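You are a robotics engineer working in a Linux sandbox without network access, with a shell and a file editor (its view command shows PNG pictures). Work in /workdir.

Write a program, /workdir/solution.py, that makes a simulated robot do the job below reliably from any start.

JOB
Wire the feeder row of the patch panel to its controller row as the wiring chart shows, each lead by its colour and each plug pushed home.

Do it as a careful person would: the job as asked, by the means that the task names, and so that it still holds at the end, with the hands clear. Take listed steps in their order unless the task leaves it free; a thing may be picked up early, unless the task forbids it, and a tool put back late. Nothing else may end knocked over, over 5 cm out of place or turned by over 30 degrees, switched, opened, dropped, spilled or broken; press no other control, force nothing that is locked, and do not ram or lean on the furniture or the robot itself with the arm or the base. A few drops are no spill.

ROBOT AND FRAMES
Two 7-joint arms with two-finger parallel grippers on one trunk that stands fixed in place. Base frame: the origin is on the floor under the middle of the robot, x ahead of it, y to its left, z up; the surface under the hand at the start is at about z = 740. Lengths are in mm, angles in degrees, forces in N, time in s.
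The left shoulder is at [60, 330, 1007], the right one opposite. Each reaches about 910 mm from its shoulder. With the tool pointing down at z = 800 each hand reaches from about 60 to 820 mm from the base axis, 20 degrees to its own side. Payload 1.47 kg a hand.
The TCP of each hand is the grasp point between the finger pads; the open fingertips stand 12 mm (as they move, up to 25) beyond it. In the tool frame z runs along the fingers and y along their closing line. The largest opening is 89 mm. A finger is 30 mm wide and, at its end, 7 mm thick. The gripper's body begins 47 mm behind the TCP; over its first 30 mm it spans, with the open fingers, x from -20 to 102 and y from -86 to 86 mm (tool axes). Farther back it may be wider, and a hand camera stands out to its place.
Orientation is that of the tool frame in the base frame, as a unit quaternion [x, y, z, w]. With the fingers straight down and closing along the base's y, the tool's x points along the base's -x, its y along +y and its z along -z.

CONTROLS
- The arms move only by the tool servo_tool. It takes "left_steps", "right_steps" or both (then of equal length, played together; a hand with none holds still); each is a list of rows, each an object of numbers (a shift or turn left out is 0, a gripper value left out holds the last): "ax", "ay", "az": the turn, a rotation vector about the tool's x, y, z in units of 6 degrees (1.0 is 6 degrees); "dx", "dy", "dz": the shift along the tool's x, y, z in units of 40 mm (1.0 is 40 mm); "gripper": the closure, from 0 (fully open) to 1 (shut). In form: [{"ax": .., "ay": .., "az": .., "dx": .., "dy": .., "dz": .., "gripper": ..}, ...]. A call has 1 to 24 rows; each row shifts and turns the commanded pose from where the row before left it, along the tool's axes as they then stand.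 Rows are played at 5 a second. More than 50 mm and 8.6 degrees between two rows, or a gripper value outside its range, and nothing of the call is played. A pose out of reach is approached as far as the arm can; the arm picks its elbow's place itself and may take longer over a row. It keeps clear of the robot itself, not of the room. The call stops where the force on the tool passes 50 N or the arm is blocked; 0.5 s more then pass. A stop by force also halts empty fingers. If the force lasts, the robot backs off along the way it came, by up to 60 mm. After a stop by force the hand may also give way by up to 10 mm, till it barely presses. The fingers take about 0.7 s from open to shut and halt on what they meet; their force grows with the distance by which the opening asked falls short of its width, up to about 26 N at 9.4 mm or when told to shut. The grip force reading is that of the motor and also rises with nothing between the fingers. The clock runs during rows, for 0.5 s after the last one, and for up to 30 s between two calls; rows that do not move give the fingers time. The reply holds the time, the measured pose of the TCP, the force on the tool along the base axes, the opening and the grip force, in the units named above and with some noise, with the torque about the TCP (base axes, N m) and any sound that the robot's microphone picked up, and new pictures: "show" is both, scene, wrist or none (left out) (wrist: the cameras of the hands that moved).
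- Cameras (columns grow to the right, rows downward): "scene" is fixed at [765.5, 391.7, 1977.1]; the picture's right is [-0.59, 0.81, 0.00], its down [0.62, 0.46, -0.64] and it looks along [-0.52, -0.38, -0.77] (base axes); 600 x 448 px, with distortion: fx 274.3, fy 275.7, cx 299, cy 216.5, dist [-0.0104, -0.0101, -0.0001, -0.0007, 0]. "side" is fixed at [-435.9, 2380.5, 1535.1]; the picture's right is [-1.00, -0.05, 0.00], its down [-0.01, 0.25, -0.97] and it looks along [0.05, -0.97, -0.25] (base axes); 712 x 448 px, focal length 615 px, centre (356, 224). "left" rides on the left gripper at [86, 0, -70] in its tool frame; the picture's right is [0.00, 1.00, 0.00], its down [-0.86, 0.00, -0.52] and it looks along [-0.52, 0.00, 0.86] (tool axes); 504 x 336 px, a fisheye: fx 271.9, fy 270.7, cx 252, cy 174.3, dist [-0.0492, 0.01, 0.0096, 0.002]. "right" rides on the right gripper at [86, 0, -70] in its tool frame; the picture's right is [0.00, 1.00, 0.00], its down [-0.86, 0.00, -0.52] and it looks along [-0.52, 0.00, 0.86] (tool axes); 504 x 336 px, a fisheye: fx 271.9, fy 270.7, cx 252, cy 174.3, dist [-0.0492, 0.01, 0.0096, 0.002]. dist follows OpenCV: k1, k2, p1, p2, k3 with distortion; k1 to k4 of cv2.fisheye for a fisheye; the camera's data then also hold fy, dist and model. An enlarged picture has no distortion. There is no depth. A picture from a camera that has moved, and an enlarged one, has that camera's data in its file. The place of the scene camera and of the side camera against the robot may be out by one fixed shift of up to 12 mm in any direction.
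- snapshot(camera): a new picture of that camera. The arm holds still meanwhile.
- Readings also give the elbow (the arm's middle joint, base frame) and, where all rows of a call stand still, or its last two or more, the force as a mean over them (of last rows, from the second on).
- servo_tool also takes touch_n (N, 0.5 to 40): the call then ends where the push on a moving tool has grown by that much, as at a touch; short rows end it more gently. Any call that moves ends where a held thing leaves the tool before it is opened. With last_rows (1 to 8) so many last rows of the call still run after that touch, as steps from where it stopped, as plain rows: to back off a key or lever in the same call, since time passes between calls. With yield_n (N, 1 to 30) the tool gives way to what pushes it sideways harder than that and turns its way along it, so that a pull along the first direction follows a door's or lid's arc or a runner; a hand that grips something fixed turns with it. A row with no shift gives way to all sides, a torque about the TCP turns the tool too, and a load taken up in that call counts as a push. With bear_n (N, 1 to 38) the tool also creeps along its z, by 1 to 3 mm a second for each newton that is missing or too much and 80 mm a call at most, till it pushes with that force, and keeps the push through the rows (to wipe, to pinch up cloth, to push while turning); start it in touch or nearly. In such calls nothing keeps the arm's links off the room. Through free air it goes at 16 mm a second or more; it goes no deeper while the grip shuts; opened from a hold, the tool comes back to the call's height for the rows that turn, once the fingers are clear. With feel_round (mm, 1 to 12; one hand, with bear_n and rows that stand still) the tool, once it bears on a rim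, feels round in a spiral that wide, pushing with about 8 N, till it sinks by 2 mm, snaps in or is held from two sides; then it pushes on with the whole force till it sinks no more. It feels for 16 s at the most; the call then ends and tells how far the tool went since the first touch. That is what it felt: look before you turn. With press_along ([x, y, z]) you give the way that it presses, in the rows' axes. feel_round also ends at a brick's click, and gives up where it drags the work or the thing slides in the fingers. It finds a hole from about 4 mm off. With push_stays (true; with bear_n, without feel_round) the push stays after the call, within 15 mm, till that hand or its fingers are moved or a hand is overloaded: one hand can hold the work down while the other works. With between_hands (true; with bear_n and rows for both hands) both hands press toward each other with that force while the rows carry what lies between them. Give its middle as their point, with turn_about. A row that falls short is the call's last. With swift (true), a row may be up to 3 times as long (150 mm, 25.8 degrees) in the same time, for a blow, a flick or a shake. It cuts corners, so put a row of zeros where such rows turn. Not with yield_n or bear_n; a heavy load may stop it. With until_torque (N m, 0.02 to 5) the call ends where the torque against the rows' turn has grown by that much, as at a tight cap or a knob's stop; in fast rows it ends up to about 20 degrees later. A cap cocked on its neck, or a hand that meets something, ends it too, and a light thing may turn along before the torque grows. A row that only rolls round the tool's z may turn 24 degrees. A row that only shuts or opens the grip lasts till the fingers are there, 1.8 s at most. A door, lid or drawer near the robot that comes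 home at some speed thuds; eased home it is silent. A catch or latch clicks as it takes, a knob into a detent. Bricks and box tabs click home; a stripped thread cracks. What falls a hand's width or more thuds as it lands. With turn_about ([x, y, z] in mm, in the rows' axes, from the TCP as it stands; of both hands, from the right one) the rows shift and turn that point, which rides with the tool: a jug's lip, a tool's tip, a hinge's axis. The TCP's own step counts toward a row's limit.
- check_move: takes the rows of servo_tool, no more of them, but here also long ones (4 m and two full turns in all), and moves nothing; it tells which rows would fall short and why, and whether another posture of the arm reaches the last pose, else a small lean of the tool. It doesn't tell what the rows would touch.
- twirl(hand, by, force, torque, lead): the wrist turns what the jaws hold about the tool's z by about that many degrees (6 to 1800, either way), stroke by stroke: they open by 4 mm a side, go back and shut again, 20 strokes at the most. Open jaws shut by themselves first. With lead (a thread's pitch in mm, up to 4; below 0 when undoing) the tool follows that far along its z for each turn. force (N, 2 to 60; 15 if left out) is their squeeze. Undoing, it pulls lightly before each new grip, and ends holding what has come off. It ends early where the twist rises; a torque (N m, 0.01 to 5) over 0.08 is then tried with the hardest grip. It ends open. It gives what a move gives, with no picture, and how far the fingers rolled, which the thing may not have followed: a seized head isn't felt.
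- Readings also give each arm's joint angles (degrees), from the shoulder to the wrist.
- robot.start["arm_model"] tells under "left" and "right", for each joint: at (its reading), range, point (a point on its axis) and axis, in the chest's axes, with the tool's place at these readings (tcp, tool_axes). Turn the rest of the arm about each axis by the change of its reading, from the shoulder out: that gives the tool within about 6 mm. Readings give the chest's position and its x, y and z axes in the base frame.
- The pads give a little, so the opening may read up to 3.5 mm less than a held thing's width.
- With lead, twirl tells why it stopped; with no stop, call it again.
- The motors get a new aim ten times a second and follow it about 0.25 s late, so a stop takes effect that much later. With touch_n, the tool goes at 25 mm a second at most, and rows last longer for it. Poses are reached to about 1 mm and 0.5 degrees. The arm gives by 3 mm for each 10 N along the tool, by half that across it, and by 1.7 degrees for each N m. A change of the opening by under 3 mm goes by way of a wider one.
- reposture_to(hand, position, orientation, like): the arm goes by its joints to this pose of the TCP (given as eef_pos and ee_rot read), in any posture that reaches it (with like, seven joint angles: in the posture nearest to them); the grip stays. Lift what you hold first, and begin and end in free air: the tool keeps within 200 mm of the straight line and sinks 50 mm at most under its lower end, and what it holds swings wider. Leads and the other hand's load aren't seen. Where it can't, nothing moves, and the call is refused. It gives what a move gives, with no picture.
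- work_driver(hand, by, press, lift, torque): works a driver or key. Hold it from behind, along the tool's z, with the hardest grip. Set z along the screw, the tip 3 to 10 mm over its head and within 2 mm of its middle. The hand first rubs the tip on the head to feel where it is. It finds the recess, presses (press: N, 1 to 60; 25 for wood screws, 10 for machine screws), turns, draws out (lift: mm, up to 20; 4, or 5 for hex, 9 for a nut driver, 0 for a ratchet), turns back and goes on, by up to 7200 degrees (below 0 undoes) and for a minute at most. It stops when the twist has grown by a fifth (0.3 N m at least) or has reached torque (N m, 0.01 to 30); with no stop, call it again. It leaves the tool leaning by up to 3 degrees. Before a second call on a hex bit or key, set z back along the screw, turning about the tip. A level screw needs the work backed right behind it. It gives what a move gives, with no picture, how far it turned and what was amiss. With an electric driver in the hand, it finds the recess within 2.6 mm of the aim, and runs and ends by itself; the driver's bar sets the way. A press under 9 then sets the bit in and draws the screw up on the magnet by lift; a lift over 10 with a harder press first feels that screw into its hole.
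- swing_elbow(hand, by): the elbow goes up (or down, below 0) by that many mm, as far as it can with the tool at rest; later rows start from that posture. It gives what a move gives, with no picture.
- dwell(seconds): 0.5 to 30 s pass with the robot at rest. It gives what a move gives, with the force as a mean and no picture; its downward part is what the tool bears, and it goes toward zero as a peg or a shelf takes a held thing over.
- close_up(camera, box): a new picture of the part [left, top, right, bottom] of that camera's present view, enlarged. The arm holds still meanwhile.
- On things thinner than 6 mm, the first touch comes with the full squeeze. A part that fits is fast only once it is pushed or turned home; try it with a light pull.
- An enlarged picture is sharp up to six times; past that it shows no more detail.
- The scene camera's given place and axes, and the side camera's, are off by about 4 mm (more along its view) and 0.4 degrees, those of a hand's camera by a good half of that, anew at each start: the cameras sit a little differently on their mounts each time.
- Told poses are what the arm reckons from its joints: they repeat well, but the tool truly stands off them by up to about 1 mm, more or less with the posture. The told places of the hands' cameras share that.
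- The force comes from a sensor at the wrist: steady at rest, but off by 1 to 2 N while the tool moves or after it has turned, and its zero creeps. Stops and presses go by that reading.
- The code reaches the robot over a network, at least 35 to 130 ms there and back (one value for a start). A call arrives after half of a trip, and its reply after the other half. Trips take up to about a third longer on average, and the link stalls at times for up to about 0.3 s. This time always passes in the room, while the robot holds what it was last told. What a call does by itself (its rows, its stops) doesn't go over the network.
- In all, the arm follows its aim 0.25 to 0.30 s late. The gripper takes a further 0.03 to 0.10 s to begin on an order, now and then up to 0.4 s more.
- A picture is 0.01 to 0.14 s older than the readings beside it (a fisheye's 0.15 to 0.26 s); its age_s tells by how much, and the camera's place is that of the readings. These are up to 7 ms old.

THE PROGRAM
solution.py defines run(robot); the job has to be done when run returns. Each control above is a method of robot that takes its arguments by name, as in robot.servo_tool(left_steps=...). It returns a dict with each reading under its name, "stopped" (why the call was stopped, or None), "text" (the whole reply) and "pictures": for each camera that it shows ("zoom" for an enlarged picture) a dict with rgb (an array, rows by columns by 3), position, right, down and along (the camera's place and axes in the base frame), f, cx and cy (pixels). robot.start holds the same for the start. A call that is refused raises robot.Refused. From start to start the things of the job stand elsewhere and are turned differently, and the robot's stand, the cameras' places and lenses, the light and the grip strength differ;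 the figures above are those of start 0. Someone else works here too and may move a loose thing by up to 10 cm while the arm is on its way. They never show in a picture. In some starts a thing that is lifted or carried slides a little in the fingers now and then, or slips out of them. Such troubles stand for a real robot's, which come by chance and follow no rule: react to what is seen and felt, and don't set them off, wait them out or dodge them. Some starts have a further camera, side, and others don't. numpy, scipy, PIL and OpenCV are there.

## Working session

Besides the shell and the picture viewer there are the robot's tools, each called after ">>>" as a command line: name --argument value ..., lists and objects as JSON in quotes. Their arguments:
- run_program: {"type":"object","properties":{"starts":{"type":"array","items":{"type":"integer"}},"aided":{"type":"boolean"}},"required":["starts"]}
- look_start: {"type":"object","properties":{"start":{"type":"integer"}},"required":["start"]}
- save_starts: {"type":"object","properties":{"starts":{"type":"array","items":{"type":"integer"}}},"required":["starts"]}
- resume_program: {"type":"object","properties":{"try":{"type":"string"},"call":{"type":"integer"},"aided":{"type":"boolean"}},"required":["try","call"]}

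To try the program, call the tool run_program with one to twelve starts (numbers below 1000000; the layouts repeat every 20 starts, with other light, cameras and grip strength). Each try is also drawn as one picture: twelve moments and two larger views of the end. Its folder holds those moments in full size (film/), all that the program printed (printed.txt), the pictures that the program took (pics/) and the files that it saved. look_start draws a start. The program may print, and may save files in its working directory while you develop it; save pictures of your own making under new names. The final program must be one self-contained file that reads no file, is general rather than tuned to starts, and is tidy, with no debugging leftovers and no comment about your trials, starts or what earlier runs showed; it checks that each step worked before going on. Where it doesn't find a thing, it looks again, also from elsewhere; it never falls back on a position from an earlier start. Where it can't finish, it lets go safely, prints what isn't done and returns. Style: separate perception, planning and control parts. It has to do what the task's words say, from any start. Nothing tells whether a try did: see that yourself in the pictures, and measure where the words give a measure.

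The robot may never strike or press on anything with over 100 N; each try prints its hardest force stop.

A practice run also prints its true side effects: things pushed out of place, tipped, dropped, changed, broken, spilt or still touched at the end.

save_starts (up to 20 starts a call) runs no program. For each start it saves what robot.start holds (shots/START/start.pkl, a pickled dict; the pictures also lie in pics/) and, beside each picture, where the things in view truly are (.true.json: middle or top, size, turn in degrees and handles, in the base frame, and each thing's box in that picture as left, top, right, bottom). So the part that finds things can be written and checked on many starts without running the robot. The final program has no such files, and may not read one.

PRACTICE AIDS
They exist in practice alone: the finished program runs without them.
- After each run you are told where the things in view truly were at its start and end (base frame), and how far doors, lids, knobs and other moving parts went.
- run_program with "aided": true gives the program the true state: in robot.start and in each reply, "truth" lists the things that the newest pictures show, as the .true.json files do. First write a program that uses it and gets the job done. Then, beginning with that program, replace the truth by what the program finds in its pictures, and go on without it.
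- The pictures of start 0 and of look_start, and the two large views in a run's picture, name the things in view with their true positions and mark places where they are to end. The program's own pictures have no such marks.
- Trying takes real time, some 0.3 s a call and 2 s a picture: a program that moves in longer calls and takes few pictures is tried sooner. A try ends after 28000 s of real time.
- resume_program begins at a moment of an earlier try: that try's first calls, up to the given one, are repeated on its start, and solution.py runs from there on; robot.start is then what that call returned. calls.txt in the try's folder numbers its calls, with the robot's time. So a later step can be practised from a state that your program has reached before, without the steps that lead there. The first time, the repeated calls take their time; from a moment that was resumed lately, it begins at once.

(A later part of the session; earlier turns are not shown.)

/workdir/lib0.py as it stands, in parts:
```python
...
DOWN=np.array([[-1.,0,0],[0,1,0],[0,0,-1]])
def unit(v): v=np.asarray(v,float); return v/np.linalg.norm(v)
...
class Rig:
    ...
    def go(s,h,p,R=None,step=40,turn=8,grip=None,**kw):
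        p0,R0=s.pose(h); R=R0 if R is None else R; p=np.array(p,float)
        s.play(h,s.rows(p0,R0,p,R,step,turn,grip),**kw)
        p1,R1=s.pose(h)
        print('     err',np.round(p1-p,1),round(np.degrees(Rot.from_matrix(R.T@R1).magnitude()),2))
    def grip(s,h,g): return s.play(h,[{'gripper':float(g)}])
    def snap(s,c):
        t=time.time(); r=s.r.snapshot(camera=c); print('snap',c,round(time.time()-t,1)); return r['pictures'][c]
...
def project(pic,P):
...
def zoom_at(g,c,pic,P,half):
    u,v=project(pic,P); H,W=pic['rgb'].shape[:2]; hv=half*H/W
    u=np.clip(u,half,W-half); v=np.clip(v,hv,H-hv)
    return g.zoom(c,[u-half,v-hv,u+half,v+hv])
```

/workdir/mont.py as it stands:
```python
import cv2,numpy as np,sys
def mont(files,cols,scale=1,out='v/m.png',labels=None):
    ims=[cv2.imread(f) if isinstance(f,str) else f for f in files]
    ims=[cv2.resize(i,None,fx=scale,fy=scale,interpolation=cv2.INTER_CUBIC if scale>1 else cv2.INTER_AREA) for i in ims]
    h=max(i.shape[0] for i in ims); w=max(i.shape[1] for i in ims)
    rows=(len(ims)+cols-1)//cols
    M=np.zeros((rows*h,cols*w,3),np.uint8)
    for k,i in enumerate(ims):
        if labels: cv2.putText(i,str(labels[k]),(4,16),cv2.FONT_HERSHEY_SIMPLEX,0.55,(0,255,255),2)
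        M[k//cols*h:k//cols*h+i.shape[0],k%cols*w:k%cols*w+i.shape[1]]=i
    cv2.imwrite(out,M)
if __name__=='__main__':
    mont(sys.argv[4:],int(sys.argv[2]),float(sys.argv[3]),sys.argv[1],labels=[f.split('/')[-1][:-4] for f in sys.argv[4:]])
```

>>> run_program --starts '[0]'

```text
start 0: the program ran to its end; ended at 10 s after 17 calls; force stops 0; side effects: none; picture: runs/002_start0/film.png
truly, at the start (base frame, mm): red lead middle [511.0, -37.0, 743.0]; red plug middle [489.0, -123.0, 747.0], turned 153.0 degrees; red plug middle [454.0, -104.0, 747.0], turned 153.0 degrees; blue lead middle [397.0, 375.0, 743.0]; blue plug middle [333.0, 346.0, 747.0], turned 100.0 degrees; blue plug middle [326.0, 385.0, 747.0], turned 100.0 degrees; yellow lead middle [607.0, -57.0, 743.0]; yellow plug middle [577.0, -134.0, 747.0], turned 145.0 degrees; yellow plug middle [544.0, -111.0, 747.0], turned 145.0 degrees; green lead middle [439.0, 330.0, 743.0]; green plug middle [433.0, 418.0, 747.0], turned -9.0 degrees; green plug middle [473.0, 412.0, 747.0], turned -9.0 degrees; white lead middle [532.0, 254.0, 744.0]; white plug middle [524.0, 167.0, 747.0], turned 163.0 degrees; white plug middle [486.0, 178.0, 747.0], turned 162.0 degrees; orange lead middle [363.0, -167.0, 743.0]
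truly, at the end (base frame, mm): red lead middle [511.0, -37.0, 743.0]; red plug middle [489.0, -123.0, 747.0], turned 153.0 degrees; red plug middle [454.0, -104.0, 747.0], turned 153.0 degrees; blue lead middle [397.0, 375.0, 743.0]; blue plug middle [333.0, 346.0, 747.0], turned 100.0 degrees; blue plug middle [326.0, 385.0, 747.0], turned 100.0 degrees; yellow lead middle [607.0, -57.0, 743.0]; yellow plug middle [577.0, -134.0, 747.0], turned 145.0 degrees; yellow plug middle [544.0, -111.0, 747.0], turned 145.0 degrees; green lead middle [439.0, 330.0, 743.0]; green plug middle [433.0, 418.0, 747.0], turned -9.0 degrees; green plug middle [473.0, 412.0, 747.0], turned -9.0 degrees; white lead middle [532.0, 254.0, 744.0]; white plug middle [524.0, 167.0, 747.0], turned 163.0 degrees; white plug middle [486.0, 178.0, 747.0], turned 162.0 degrees; orange lead middle [363.0, -167.0, 743.0]
, 0.0, 0.0]
right_wrist_force: [-0.1, -0.1, -0.1]
right_ft_torque: [0.01, -0.03, 0.0]
right_opening: 88.8
right_grasp_force: 0.1
right_joint angles: [37.1, -30.7, -19.1, 138.2, -10.1, 71.3, -156.2]
right_elbow: [-15.2, -408.0, 1284.0]
left joints allow a turn about the tool's z of: [360.0, -10.0]
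chest position: [0.1, -0.0, 1006.9]
chest axes: [[1.0, 0.0, 0.0], [0.0, 1.0, 0.0], [0.0, 0.0, 1.0]]
snap left 1.6
zoom left 1.1
{'position': array([ 264.1,  128.7, 1021.2]), 'right': array([0.0022, 1.    , 0.0015]), 'down': array([ 0.8563, -0.0026,  0.5164]), 'along': array([ 5.164e-01,  1.000e-04, -8.563e-01]), 'f': 1055.3, 'cx': 247.4, 'cy': 515.2, 'age_s': 0.224, 'rgb': (504, 504, 3)}
zoom left 1.2
{'position': array([ 264.2,  128.8, 1021.3]), 'right': array([2.2e-03, 1.0e+00, 9.0e-04]), 'down': array([ 0.8565, -0.0024,  0.5161]), 'along': array([ 5.162e-01, -4.000e-04, -8.565e-01]), 'f': 212.6, 'cx': 249.7, 'cy': 313.6, 'age_s': 0.247, 'rgb': (504, 504, 3)}
[left n=5 t=5.5 real=1.2] pos=[500.6, 170.3, 849.6] F=[0.4, -0.1, -0.3] T=[0.01, 0.04, 0.0] op=88.8 g=0.1 J=[-85.7, -50.1, 94.6, 122.0, 56.1, 67.2, 161.0] stop=None
     ["left joints allow a turn about the tool's z of: [360.0, -20.0]"]
     err [ 0.6  0.3 -0.4] 0.36
snap left 1.6
zoom left 0.9
[left n=1 t=7.3 real=1.3] pos=[500.5, 170.3, 849.6] F=[0.1, 0.0, -0.2] T=[0.01, 0.01, 0.0] op=0.0 g=18.8 J=[-85.4, -50.0, 94.4, 122.4, 56.7, 66.9, 161.1] stop=None
     ["left joints allow a turn about the tool's z of: [360.0, -20.0]"]
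snap left 1.3
zoom side 1.2
[left n=4 t=8.9 real=1.2] pos=[499.4, 149.6, 1000.6] F=[-0.5, 0.3, -0.5] T=[-0.03, -0.07, -0.01] op=88.8 g=0.0 J=[-69.4, -48.8, 71.9, 118.0, 47.8, 74.2, 167.6] stop=None
     ["left joints allow a turn about the tool's z of: [360.0, -10.0]"]
     err [-0.6 -0.4  0.6] 0.38
snap left 1.3
[left n=3 t=10.2 real=1.2] pos=[419.6, 150.0, 1050.0] F=[-0.6, -0.3, -0.5] T=[0.04, -0.11, 0.03] op=88.8 g=0.2 J=[-42.3, -70.0, 51.8, 140.3, 54.9, 66.9, 166.9] stop=None
     ["left joints allow a turn about the tool's z of: [360.0, -10.0]"]
     err [-0.4  0.   0. ] 0.38
snap left 1.3
every row is in reach
{'stopped': None, 'text': "left hand would fall short: row 1 (row 1: the arm would meet the robot's body; short by 0.0 mm and 41.0 degrees; another posture of the arm reaches the last pose)", 'left hand would fall short': "row 1 (row 1: the arm would meet the robot's body; short by 0.0 mm and 41.0 degrees; another posture of the arm reaches the last pose)", 'pictures': {}}
```

```bash
cd /workdir; ls -R runs/002_start0 | head -60; head -c 1500 runs/002_start0/printed.txt; cat runs/002_start0/calls.txt; python3 mont.py v/a.png 4 1 runs/002_start0/pics/00[1-9]*.png runs/002_start0/pics/01*.png
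```

```text
runs/002_start0:
calls.txt
film
film.png
pics
printed.txt
solution.py

runs/002_start0/film:
00_0s.png
01_0s.png
02_0s.png
03_6s.png
04_6s.png
05_6s.png
06_6s.png
07_6s.png
08_6s.png
09_10s.png
10_10s.png
11_10s.png

runs/002_start0/pics:
000_left.json
000_left.png
000_right.json
000_right.png
000_scene.json
000_scene.png
000_side.json
000_side.png
003_left.json
003_left.png
004_zoom.json
004_zoom.png
005_zoom.json
005_zoom.png
008_left.json
008_left.png
009_zoom.json
009_zoom.png
011_left.json
011_left.png
012_zoom.json
012_zoom.png
014_left.json
014_left.png
016_left.json
016_left.png
/workdir/runs/002_start0 ['.link', 'solution.py', 'printed.txt', 'pics']
[right n=5 t=1.7 real=1.8] pos=[379.3, -249.7, 999.9] F=[-0.2, -0.1, 0.3] T=[0.01, -0.01, 0.0] op=88.8 g=0.1 J=[37.1, -30.8, -19.2, 138.3, -10.1, 71.3, -156.3] stop=None
     ["right joints allow a turn about the tool's z of: [360.0, -80.0]"]
     err [-0.7  0.3 -0.1] 0.23
[left n=7 t=3.7 real=1.4] pos=[350.0, 129.5, 949.9] F=[0.2, 0.2, -0.4] T=[-0.03, 0.04, 0.0] op=88.8 g=0.1 J=[-45.0, -59.0, 61.5, 136.9, 49.0, 84.4, 172.1] stop=None
     ["left joints allow a turn about the tool's z of: [360.0, -10.0]"]
     err [ 0.  -0.5 -0.1] 0.26
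time: 3.7
left_eef_pos: [350.0, 129.5, 949.9]
left_ee_rot: [0.001, 1.0, 0.002, 0.0]
left_wrist_force: [0.2, 0.2, -0.4]
left_ft_torque: [-0.03, 0.04, 0.0]
left_opening: 88.8
left_grasp_force: 0.1
left_joint angles: [-45.0, -59.0, 61.5, 136.9, 49.0, 84.4, 172.1]
left_elbow: [-76.0, 129.1, 1178.9]
right_eef_pos: [379.6, -249.3, 1000.3]
right_ee_rot: [0.001, 1.0, 0.0, 0.0]
right_wrist_force: [-0.1, -0.1, -0.1]
right_ft_torque: [0.01, -0.03, 0.0]
right_opening: 88.8
right_grasp_force: 0.1
right_joint angles: [37.1, -30.7, -19.1, 138.2, -10.1, 71.3, -156.2]
right_elbow: [-15.2, -408.0, 1284.0]
left joints allow a turn about the tool's z of: [360.0, -10.0]
chest position: [0.1, -0.0, 1006.9]
chest axes: [[1.0, 0.0, 0.0], [0.0, 1.0, 0.0], [0.0, 0.0, 1.0]]
snap left 1.6
zoom left 1.1
{'position': array([ 264.1,  128.7, 1021.2]), 'right': array([0.0022, 1.    , 0.0015]), 'down': arr1 1.7 s servo_tool
2 3.7 s servo_tool
3 3.8 s snapshot
4 3.8 s close_up
5 3.9 s close_up
6 5.5 s servo_tool
7 5.6 s snapshot
8 5.7 s close_up
9 7.3 s servo_tool
10 7.4 s snapshot
11 7.5 s close_up
12 8.9 s servo_tool
13 9.0 s snapshot
14 10.2 s servo_tool
15 10.2 s snapshot
16 10.3 s check_move
17 10.4 s check_move
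```

View /workdir/v/a.png

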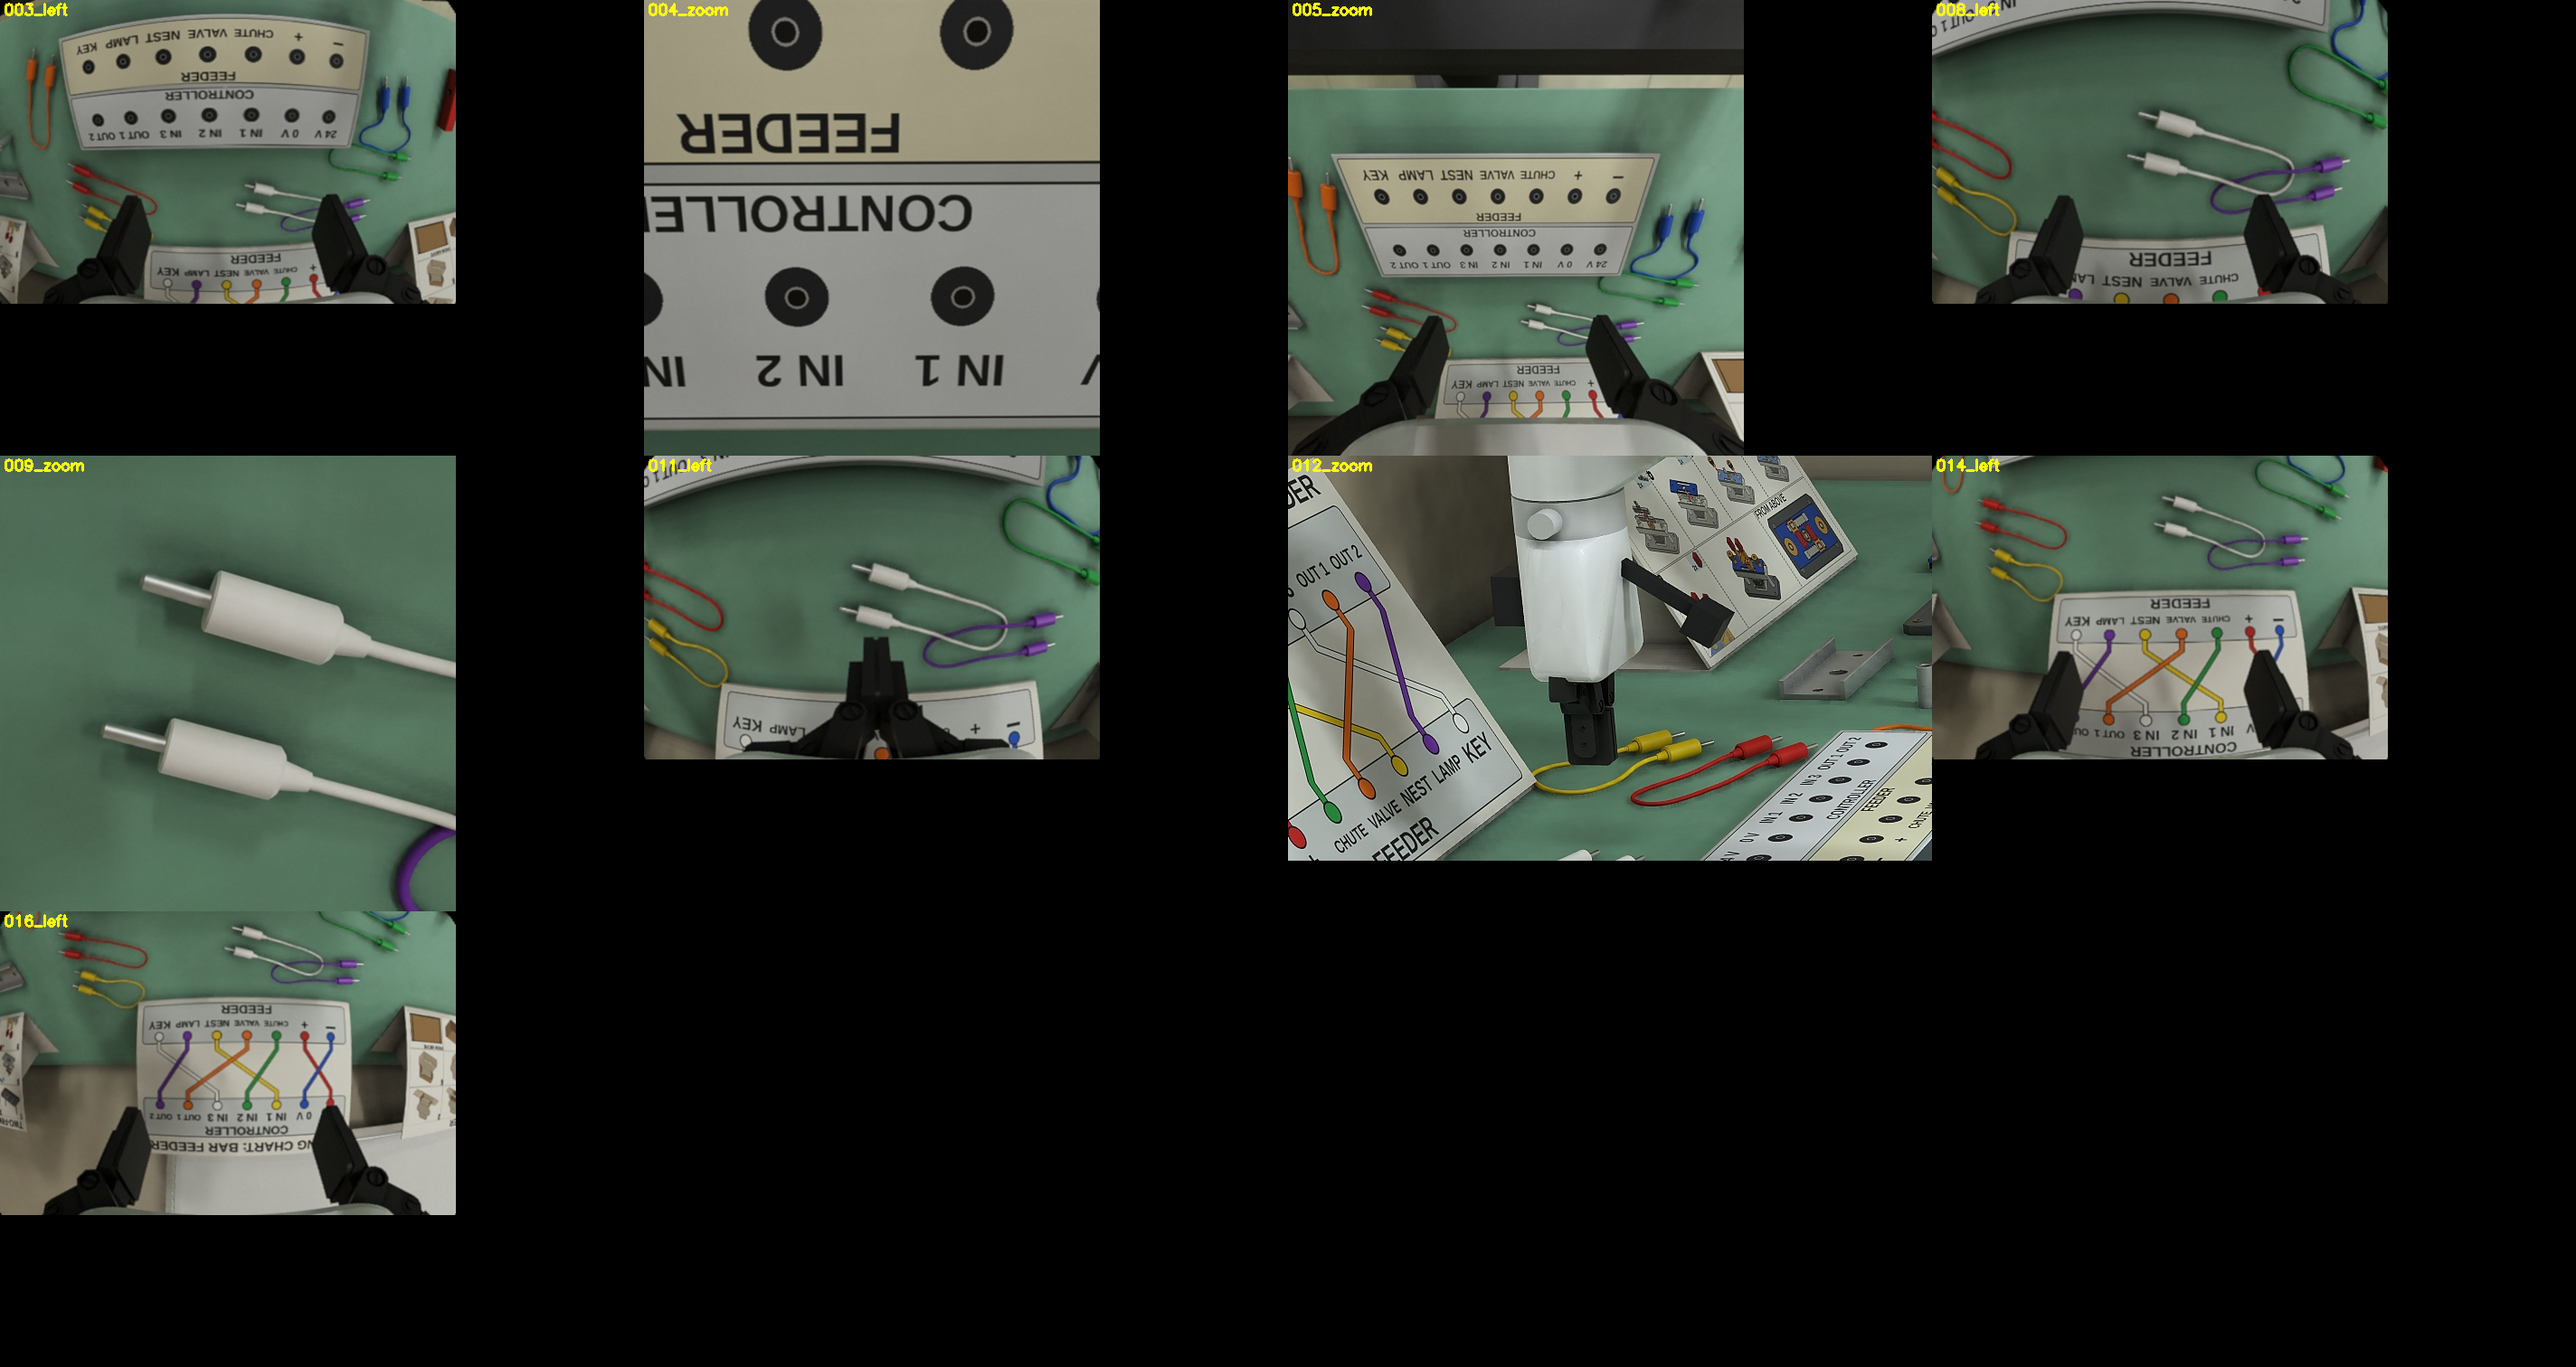

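View /workdir/runs/002_start0/film.png

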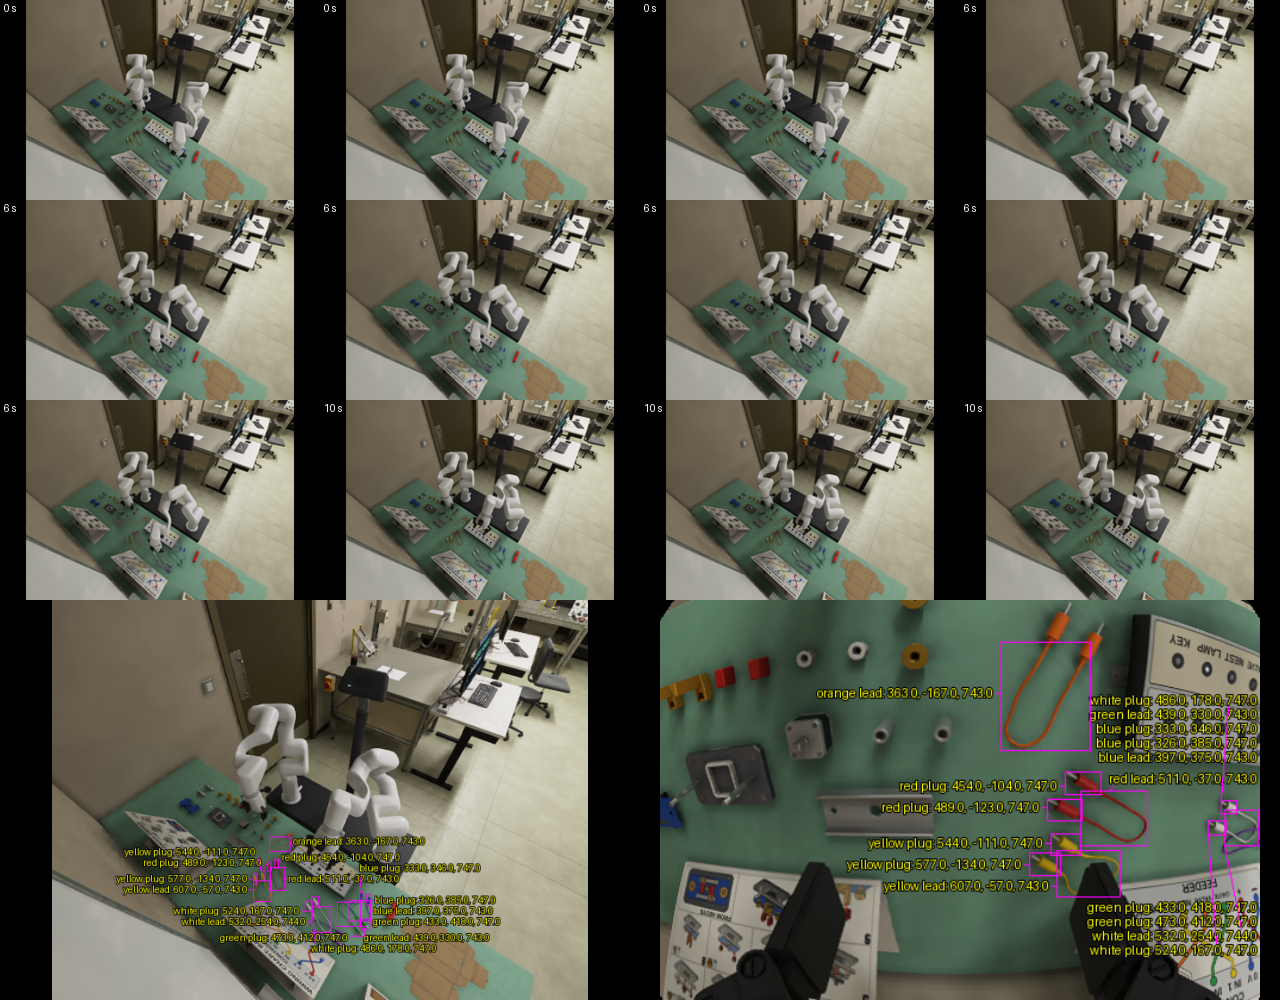

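```bash
cd /workdir; cat > body.py <<'E'
def frame(z,x):
    z=unit(z); x=unit(np.array(x)-np.dot(x,z)*z); return np.stack([x,np.cross(z,x),z],1)
def run(robot):
    g=Rig(robot); side=robot.start['pictures']['side']
    g.go('left',[400,420,1050],DOWN)
    # fingertip depth
    for gr in (1.0,0.72):
        g.go('right',[480,70,790],DOWN,grip=gr)
        g.go('right',[480,70,775],DOWN,grip=gr)
        g.go('right',[480,70,745],DOWN,step=2,touch_n=3)
        g.go('right',[480,70,790],DOWN)
    zoom_at(g,'side',side,[480,70,880],50)
    g.go('right',[480,70,830],DOWN)
    p=unit([np.cos(np.radians(153+90)),np.sin(np.radians(153+90)),0]); print(p)
    c=np.array([489,-123,747.])
    R=frame([0,0,-1],p)
    g.go('right',c+[0,0,80],R)
    g.snap('right')
    g.go('right',c+[0,0,19],R,step=15)
    g.snap('right')
    g.grip('right',1)
    g.snap('right')
    for h in (100,200,350):
        g.go('right',c+[0,0,h],R,step=20)
        zoom_at(g,'side',side,c+[0,0,h/2+20],70)
    robot.dwell(seconds=2)
    zoom_at(g,'side',side,c+[0,0,200],70)
    g.snap('right')
    P=np.array([480,0,1100.])
    g.go('right',P,frame([1,0,-1],[1,0,1]),step=20)
    zoom_at(g,'side',side,P-[0,0,130],70)
    robot.dwell(seconds=1)
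    zoom_at(g,'side',side,P-[0,0,130],70)
E
cat lib0.py body.py > solution.py
cat > tools.py <<'E'
import json,cv2,numpy as np
from lib0 import *
def load(path):
    path=path.replace('.png','').replace('.json','')
    p=json.load(open(path+'.json')); p={k:(np.array(v) if isinstance(v,list) else v) for k,v in p.items()}
    p['rgb']=cv2.imread(path+'.png')[:,:,::-1].copy(); return p
def ray(pic,uv):
    uv=np.asarray(uv,float); x=(uv[...,0]-pic['cx'])/pic['f']; y=(uv[...,1]-pic['cy'])/pic.get('fy',pic['f']); z=np.ones_like(x)
    if pic.get('model')=='fisheye':
        td=np.hypot(x,y)+1e-9; th=td.copy(); k=pic['dist']
        for _ in range(10): th=td/(1+k[0]*th**2+k[1]*th**4+k[2]*th**6+k[3]*th**8)
        x,y,z=x/td*np.sin(th),y/td*np.sin(th),np.cos(th)
    d=x[...,None]*pic['right']+y[...,None]*pic['down']+z[...,None]*pic['along']
    return d/np.linalg.norm(d,axis=-1,keepdims=True)
def tri(obs):
    A=np.zeros((3,3));b=np.zeros(3)
    for pic,uv in obs:
        d=ray(pic,uv); M=np.eye(3)-np.outer(d,d); A+=M; b+=M@pic['position']
    return np.linalg.solve(A,b)
def onz(pic,uv,z):
    d=ray(pic,uv); return pic['position']+d*((z-pic['position'][2])/d[...,2])[...,None]
def ortho(pic,z,x0,x1,y0,y1,s=2):
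    xs=np.arange(x0,x1,1/s); ys=np.arange(y0,y1,1/s)
    P=np.stack(np.broadcast_arrays(xs[:,None],ys[None,:],z),-1)
    uv=project(pic,P).astype(np.float32)
    return cv2.remap(pic['rgb'],uv[...,0],uv[...,1],cv2.INTER_CUBIC)
E
python3 - <<'E'
from tools import *
a=load('runs/002_start0/pics/003_left'); b=load('runs/002_start0/pics/000_right'); c=load('runs/002_start0/pics/000_left')
def blobs(p):
    g=cv2.cvtColor(p['rgb'],cv2.COLOR_RGB2GRAY); m=(g<70).astype(np.uint8)
    m=cv2.morphologyEx(m,cv2.MORPH_CLOSE,np.ones((3,3),np.uint8));m=cv2.morphologyEx(m,cv2.MORPH_OPEN,np.ones((5,5),np.uint8))
    n,l,st,ce=cv2.connectedComponentsWithStats(m); return [ce[i] for i in range(1,n) if 40<st[i,4]<400]
A=blobs(a);B=blobs(b)
for u in A:
    P=onz(a,u,780); v=min(B,key=lambda v:np.linalg.norm(onz(b,v,780)-P))
    if np.linalg.norm(onz(b,v,780)-P)<15: print(np.round(tri([(a,u),(b,v)]),1))
E
```

```text
[290.4 109.  781.5]
[290.5  64.5 779.8]
[290.7  19.6 779.2]
[290.6 -26.3 777.2]
[329.2 360.5 764.1]
[356.2  64.7 779.5]
[355.9 109.  780.8]
[356.8  19.6 778.3]
[357.2 -26.1 776.9]
```

>>> run_program --starts '[0]'

```text
start 0: the program ran to its end; ended at 33 s after 30 calls; force stops 0; side effects: patch red lead a is still touched; picture: runs/003_start0/film.png
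truly, at the start (base frame, mm): red lead middle [511.0, -37.0, 743.0]; red plug middle [489.0, -123.0, 747.0], turned 153.0 degrees; red plug middle [454.0, -104.0, 747.0], turned 153.0 degrees; blue lead middle [397.0, 375.0, 743.0]; blue plug middle [333.0, 346.0, 747.0], turned 100.0 degrees; blue plug middle [326.0, 385.0, 747.0], turned 100.0 degrees; yellow lead middle [607.0, -57.0, 743.0]; yellow plug middle [577.0, -134.0, 747.0], turned 145.0 degrees; yellow plug middle [544.0, -111.0, 747.0], turned 145.0 degrees; green lead middle [439.0, 330.0, 743.0]; green plug middle [433.0, 418.0, 747.0], turned -9.0 degrees; green plug middle [473.0, 412.0, 747.0], turned -9.0 degrees; white lead middle [532.0, 254.0, 744.0]; white plug middle [524.0, 167.0, 747.0], turned 163.0 degrees; white plug middle [486.0, 178.0, 747.0], turned 162.0 degrees; orange lead middle [363.0, -167.0, 743.0]
truly, at the end (base frame, mm): red lead middle [500.0, -60.0, 969.0]; red plug middle [489.0, -113.0, 1078.0], turned 162.0 degrees; red plug middle [468.0, -57.0, 824.0], turned 1.0 degrees; blue lead middle [397.0, 375.0, 743.0]; blue plug middle [333.0, 346.0, 747.0], turned 100.0 degrees; blue plug middle [326.0, 385.0, 747.0], turned 100.0 degrees; yellow lead middle [607.0, -57.0, 743.0]; yellow plug middle [577.0, -134.0, 747.0], turned 145.0 degrees; yellow plug middle [544.0, -111.0, 747.0], turned 145.0 degrees; green lead middle [439.0, 330.0, 743.0]; green plug middle [433.0, 418.0, 747.0], turned -9.0 degrees; green plug middle [473.0, 412.0, 747.0], turned -9.0 degrees; white lead middle [532.0, 254.0, 744.0]; white plug middle [524.0, 167.0, 747.0], turned 163.0 degrees; white plug middle [486.0, 178.0, 747.0], turned 162.0 degrees; orange lead middle [363.0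, -167.0, 743.0]
0.7] 0.28
zoom side 1.5
[right n=2 t=14.2 real=1.2] pos=[480.1, 71.0, 830.1] F=[-0.1, 0.1, -0.3] T=[-0.02, 0.0, 0.0] op=24.8 g=0.1 J=[45.6, 29.8, -2.3, 99.7, 1.5, 50.6, -137.6] stop=None
     ["right joints allow a turn about the tool's z of: [340.0, -70.0]"]
     err [0.1 1.  0.1] 0.34
[-0.4539905  -0.89100652  0.        ]
[right n=8 t=17.2 real=3.4] pos=[487.9, -122.0, 827.7] F=[0.5, 0.2, 0.4] T=[-0.05, 0.09, 0.01] op=24.8 g=0.0 J=[-46.5, 56.7, 84.1, 121.0, -63.0, 69.1, -175.1] stop=None
     ["right joints allow a turn about the tool's z of: [360.0, 0.0]"]
     err [-1.1  1.   0.7] 0.25
snap right 2.2
[right n=5 t=19.7 real=2.5] pos=[489.2, -124.3, 765.8] F=[0.4, 0.4, 0.6] T=[-0.07, 0.07, 0.0] op=24.8 g=0.0 J=[-42.7, 59.8, 75.2, 121.5, -69.5, 63.4, -173.3] stop=None
     ["right joints allow a turn about the tool's z of: [360.0, 0.0]"]
     err [ 0.2 -1.3 -0.2] 0.22
snap right 1.3
[right n=1 t=20.8 real=1.7] pos=[490.5, -124.6, 765.8] F=[0.7, 0.2, 1.0] T=[-0.08, 0.08, 0.01] op=14.0 g=25.6 J=[-42.6, 59.9, 75.2, 121.2, -69.4, 63.4, -173.5] stop=None
     ["right joints allow a turn about the tool's z of: [360.0, 0.0]"]
snap right 1.3
[right n=5 t=22.5 real=3.0] pos=[488.4, -123.8, 847.2] F=[0.2, 0.4, -0.1] T=[-0.08, 0.03, 0.0] op=14.0 g=26.0 J=[-48.0, 58.7, 88.0, 120.1, -62.7, 73.2, -175.3] stop=None
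     ["right joints allow a turn about the tool's z of: [360.0, 0.0]"]
     err [-0.6 -0.8  0.2] 0.41
zoom side 1.7
[right n=5 t=24.2 real=3.7] pos=[489.2, -123.0, 947.0] F=[0.4, 0.2, 0.1] T=[-0.07, 0.07, 0.0] op=14.0 g=26.4 J=[-47.6, 62.4, 102.7, 112.1, -59.8, 90.7, -175.5] stop=None
     ["right joints allow a turn about the tool's z of: [360.0, 0.0]"]
     err [0.2 0.  0. ] 0.32
zoom side 1.1
[right n=8 t=26.5 real=4.0] pos=[487.9, -122.8, 1096.7] F=[0.5, 0.5, 0.2] T=[-0.09, 0.09, 0.0] op=14.0 g=25.4 J=[-36.9, 62.1, 118.2, 90.6, -58.8, 114.3, -175.5] stop=None
     ["right joints allow a turn about the tool's z of: [360.0, 0.0]"]
     err [-1.1  0.2 -0.3] 0.22
zoom side 1.1
zoom side 1.5
snap right 1.4
[right n=16 t=31.2 real=3.1] pos=[487.6, -113.4, 1097.0] F=[0.2, 0.6, 0.2] T=[-0.11, 0.03, 0.0] op=14.0 g=25.6 J=[-13.7, 84.7, 141.1, 88.6, -88.8, 143.7, -175.3] stop=None
     ['right hand out of reach, approached as far as the arm can: row 2 (row 2: joint 7 at its end (1 is at the shoulder); short by 6.0 mm and 6.0 degrees)', "right joints allow a turn about the tool's z of: [350.0, 0.0]"]
     err [   7.6 -113.4   -3. ] 112.76
zoom side 1.1
zoom side 1.1
```

```bash
cd /workdir; head -22 runs/003_start0/printed.txt | cut -c1-200; ls runs/003_start0/pics/*.png; python3 mont.py v/a.png 4 0.7 $(ls runs/003_start0/pics/*.png | grep -v /000_)
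```

```text
[left n=4 t=1.4 real=1.9] pos=[399.3, 420.0, 1050.0] F=[0.0, 0.3, 0.0] T=[-0.04, 0.01, 0.0] op=88.8 g=0.0 J=[-63.4, -33.3, 37.1, 126.6, 19.6, 81.5, 145.8] stop=None
     ["left joints allow a turn about the tool's z of: [350.0, -80.0]"]
     err [-0.7  0.   0. ] 0.16
[right n=9 t=4.0 real=2.8] pos=[479.8, 69.8, 789.1] F=[0.5, -0.2, -0.1] T=[0.03, 0.08, 0.0] op=0.0 g=18.9 J=[47.4, 33.7, -4.4, 101.1, 3.4, 45.4, -138.5] stop=None
     ["right joints allow a turn about the tool's z of: [350.0, -70.0]"]
     err [-0.2 -0.2 -0.9] 0.11
[right n=1 t=4.8 real=0.9] pos=[480.9, 70.3, 775.6] F=[0.0, 0.0, 0.2] T=[0.0, 0.0, 0.0] op=0.0 g=18.3 J=[47.1, 35.3, -4.1, 101.1, 3.4, 43.7, -138.4] stop=None
     ["right joints allow a turn about the tool's z of: [350.0, -70.0]"]
     err [0.9 0.3 0.6] 0.26
[right n=16 t=7.0 real=2.7] pos=[479.6, 70.2, 764.6] F=[0.1, -0.1, 0.4] T=[0.02, -0.02, -0.01] op=0.0 g=18.5 J=[47.0, 36.3, -3.8, 101.4, 3.3, 42.3, -138.3] stop=stopped in row 8 (right hand): the forc
     ["right joints allow a turn about the tool's z of: [350.0, -70.0]", "stopped in row 8 (right hand): the force on the tool changed by as much as was asked; the commanded pose now lies on the row's
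     err [-0.4  0.2 19.6] 0.26
[right n=1 t=7.8 real=1.9] pos=[480.1, 68.9, 788.6] F=[-0.3, -0.2, 0.0] T=[0.0, -0.04, 0.01] op=0.0 g=18.1 J=[46.6, 33.6, -3.5, 101.2, 2.7, 45.2, -138.5] stop=None
     ["right joints allow a turn about the tool's z of: [350.0, -70.0]"]
     err [ 0.1 -1.1 -1.4] 0.34
[right n=1 t=9.2 real=1.1] pos=[480.1, 71.2, 790.7] F=[-0.1, 0.0, 0.0] T=[-0.01, 0.0, 0.0] op=24.8 g=0.0 J=[46.6, 33.9, -3.4, 100.3, 2.7, 46.3, -138.4] stop=None
     ["right joints allow a turn about the tool's z of: [350.0, -70.0]"]
     err [0.1 1.2 0.7] 0.54
[right n=1 t=10.0 real=0.8] pos=[480.7, 70.4, 776.1] F=[-0.3, -0.1, -0.1] T=[0.02, -0.04, -0.01] op=24.8 g=0.0 J=[46.5, 35.1, -3.3, 101.2, 2.7, 43.6, -138.0] stop=None
     ["right joints allow a turn about the tool's z of: [350.0, -70.0]"]
     err [0.7 0.4 1.1] 0.28
[right n=16 t=12.2 real=1.8] pos=[480.7, 70.3, 765.4] F=[0.1, 0.0, 0.6] T=[-0.02, 0.02, 0.01] op=24.8 g=0.1 J=[46.2, 36.3, -3.0, 101.2, 2.6, 42.5, -137.9] stop=stopped in row 8 (right hand): the force
runs/003_start0/pics/000_left.png
runs/003_start0/pics/000_right.png
runs/003_start0/pics/000_scene.png
runs/003_start0/pics/000_side.png
runs/003_start0/pics/012_zoom.png
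runs/003_start0/pics/016_right.png
runs/003_start0/pics/018_right.png
runs/003_start0/pics/020_right.png
runs/003_start0/pics/023_zoom.png
runs/003_start0/pics/025_zoom.png
runs/003_start0/pics/027_zoom.png
runs/003_start0/pics/030_zoom.png
runs/003_start0/pics/031_right.png
runs/003_start0/pics/033_zoom.png
runs/003_start0/pics/035_zoom.png
```

View /workdir/v/a.png

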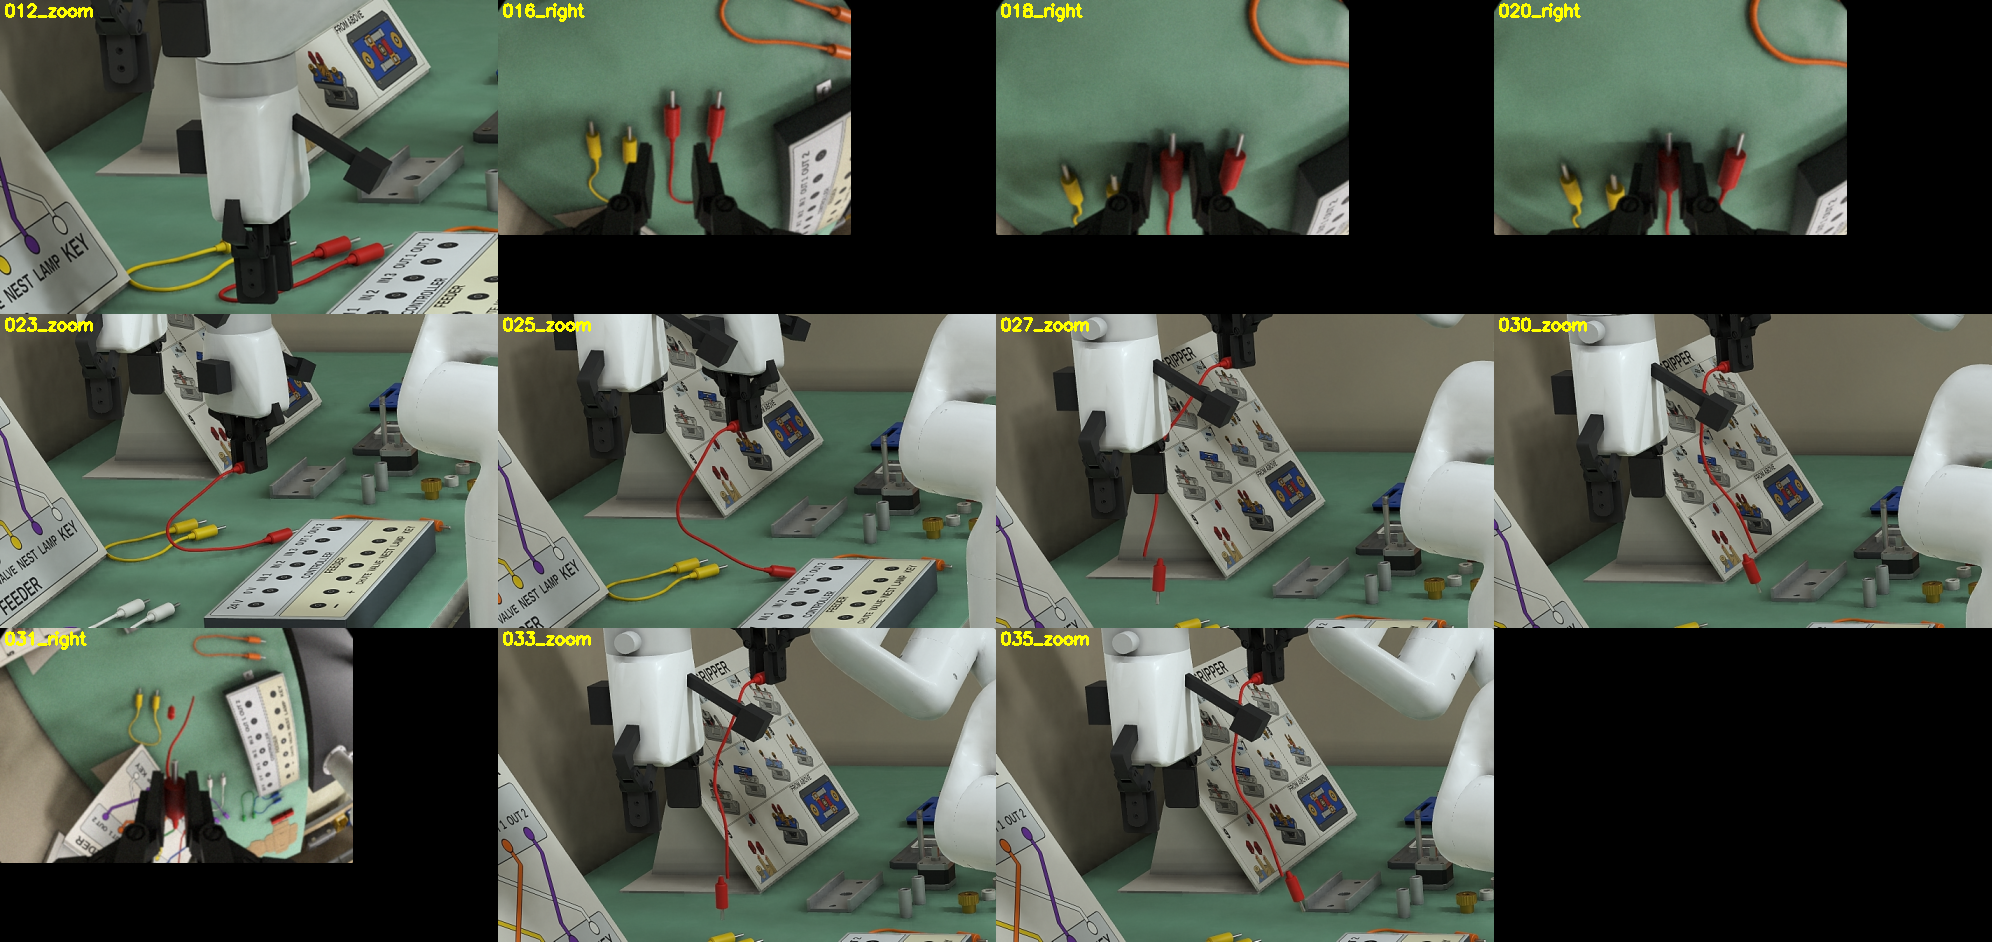

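```bash
cd /workdir; python3 - <<'E'
from tools import *
from mont import mont
z=load('runs/002_start0/pics/012_zoom')
# rectify on the tool's xz plane; left hand at 500.5,170.3,849.6 (tool x = -X)
s=3
xs=np.arange(-100,140,1/s); zs=np.arange(-200,40,1/s)
P=np.stack(np.broadcast_arrays(500.5-xs[None,:],170.3,849.6-zs[:,None]),-1)
uv=project(z,P).astype(np.float32); im=cv2.remap(z['rgb'],uv[...,0],uv[...,1],cv2.INTER_CUBIC)[:,:,::-1].copy()
for x in range(-100,140,20):
    cv2.line(im,((x+100)*s,0),((x+100)*s,999),(0,255,255) if x==0 else (128,128,0),1); cv2.putText(im,str(x),((x+100)*s+2,12),0,0.4,(0,0,255))
for x in range(-200,40,20):
    cv2.line(im,(0,(x+200)*s),(999,(x+200)*s),(0,255,255) if x==0 else (128,128,0),1); cv2.putText(im,str(x),(2,(x+200)*s+12),0,0.4,(0,0,255))
a=load('runs/002_start0/pics/014_left'); b=load('runs/002_start0/pics/016_left')
mont([im,cv2.resize(np.vstack([a['rgb'],b['rgb']])[:,:,::-1],None,fx=1,fy=1)],2,1,'v/a.png')
def dots(p):
    hsv=cv2.cvtColor(p['rgb'],cv2.COLOR_RGB2HSV); m=((hsv[...,1]>130)&(hsv[...,2]>50)).astype(np.uint8)
    m=cv2.morphologyEx(m,cv2.MORPH_OPEN,cv2.getStructuringElement(cv2.MORPH_ELLIPSE,(9,9)))
    n,l,st,ce=cv2.connectedComponentsWithStats(m); return [(ce[i],np.median(hsv[l==i],0)) for i in range(1,n) if 40<st[i,4]<400]
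A=dots(a);B=dots(b)
for u,h in A:
    for v,k in B:
        if abs(h[0]-k[0])<4:
            P=tri([(a,u),(b,v)]); e=np.linalg.norm(project(a,P)-u)
            if e<1.5 and 600<P[0]<900 and 735<P[2]<1000: print(np.round(P,1),h,round(e,2))
z=load('runs/002_start0/pics/009_zoom')
cv2.imwrite('v/b.png',ortho(z,747,465,545,130,215,8)[:,:,::-1])
E
```

```text
[661.6 126.1 805.9] [ 25. 203. 172.] 0.44
[713.4 232.  919. ] [ 25.  197.5 183.5] 0.07
[746.9  69.4 906.7] [ 11. 207. 130.] 0.34
```

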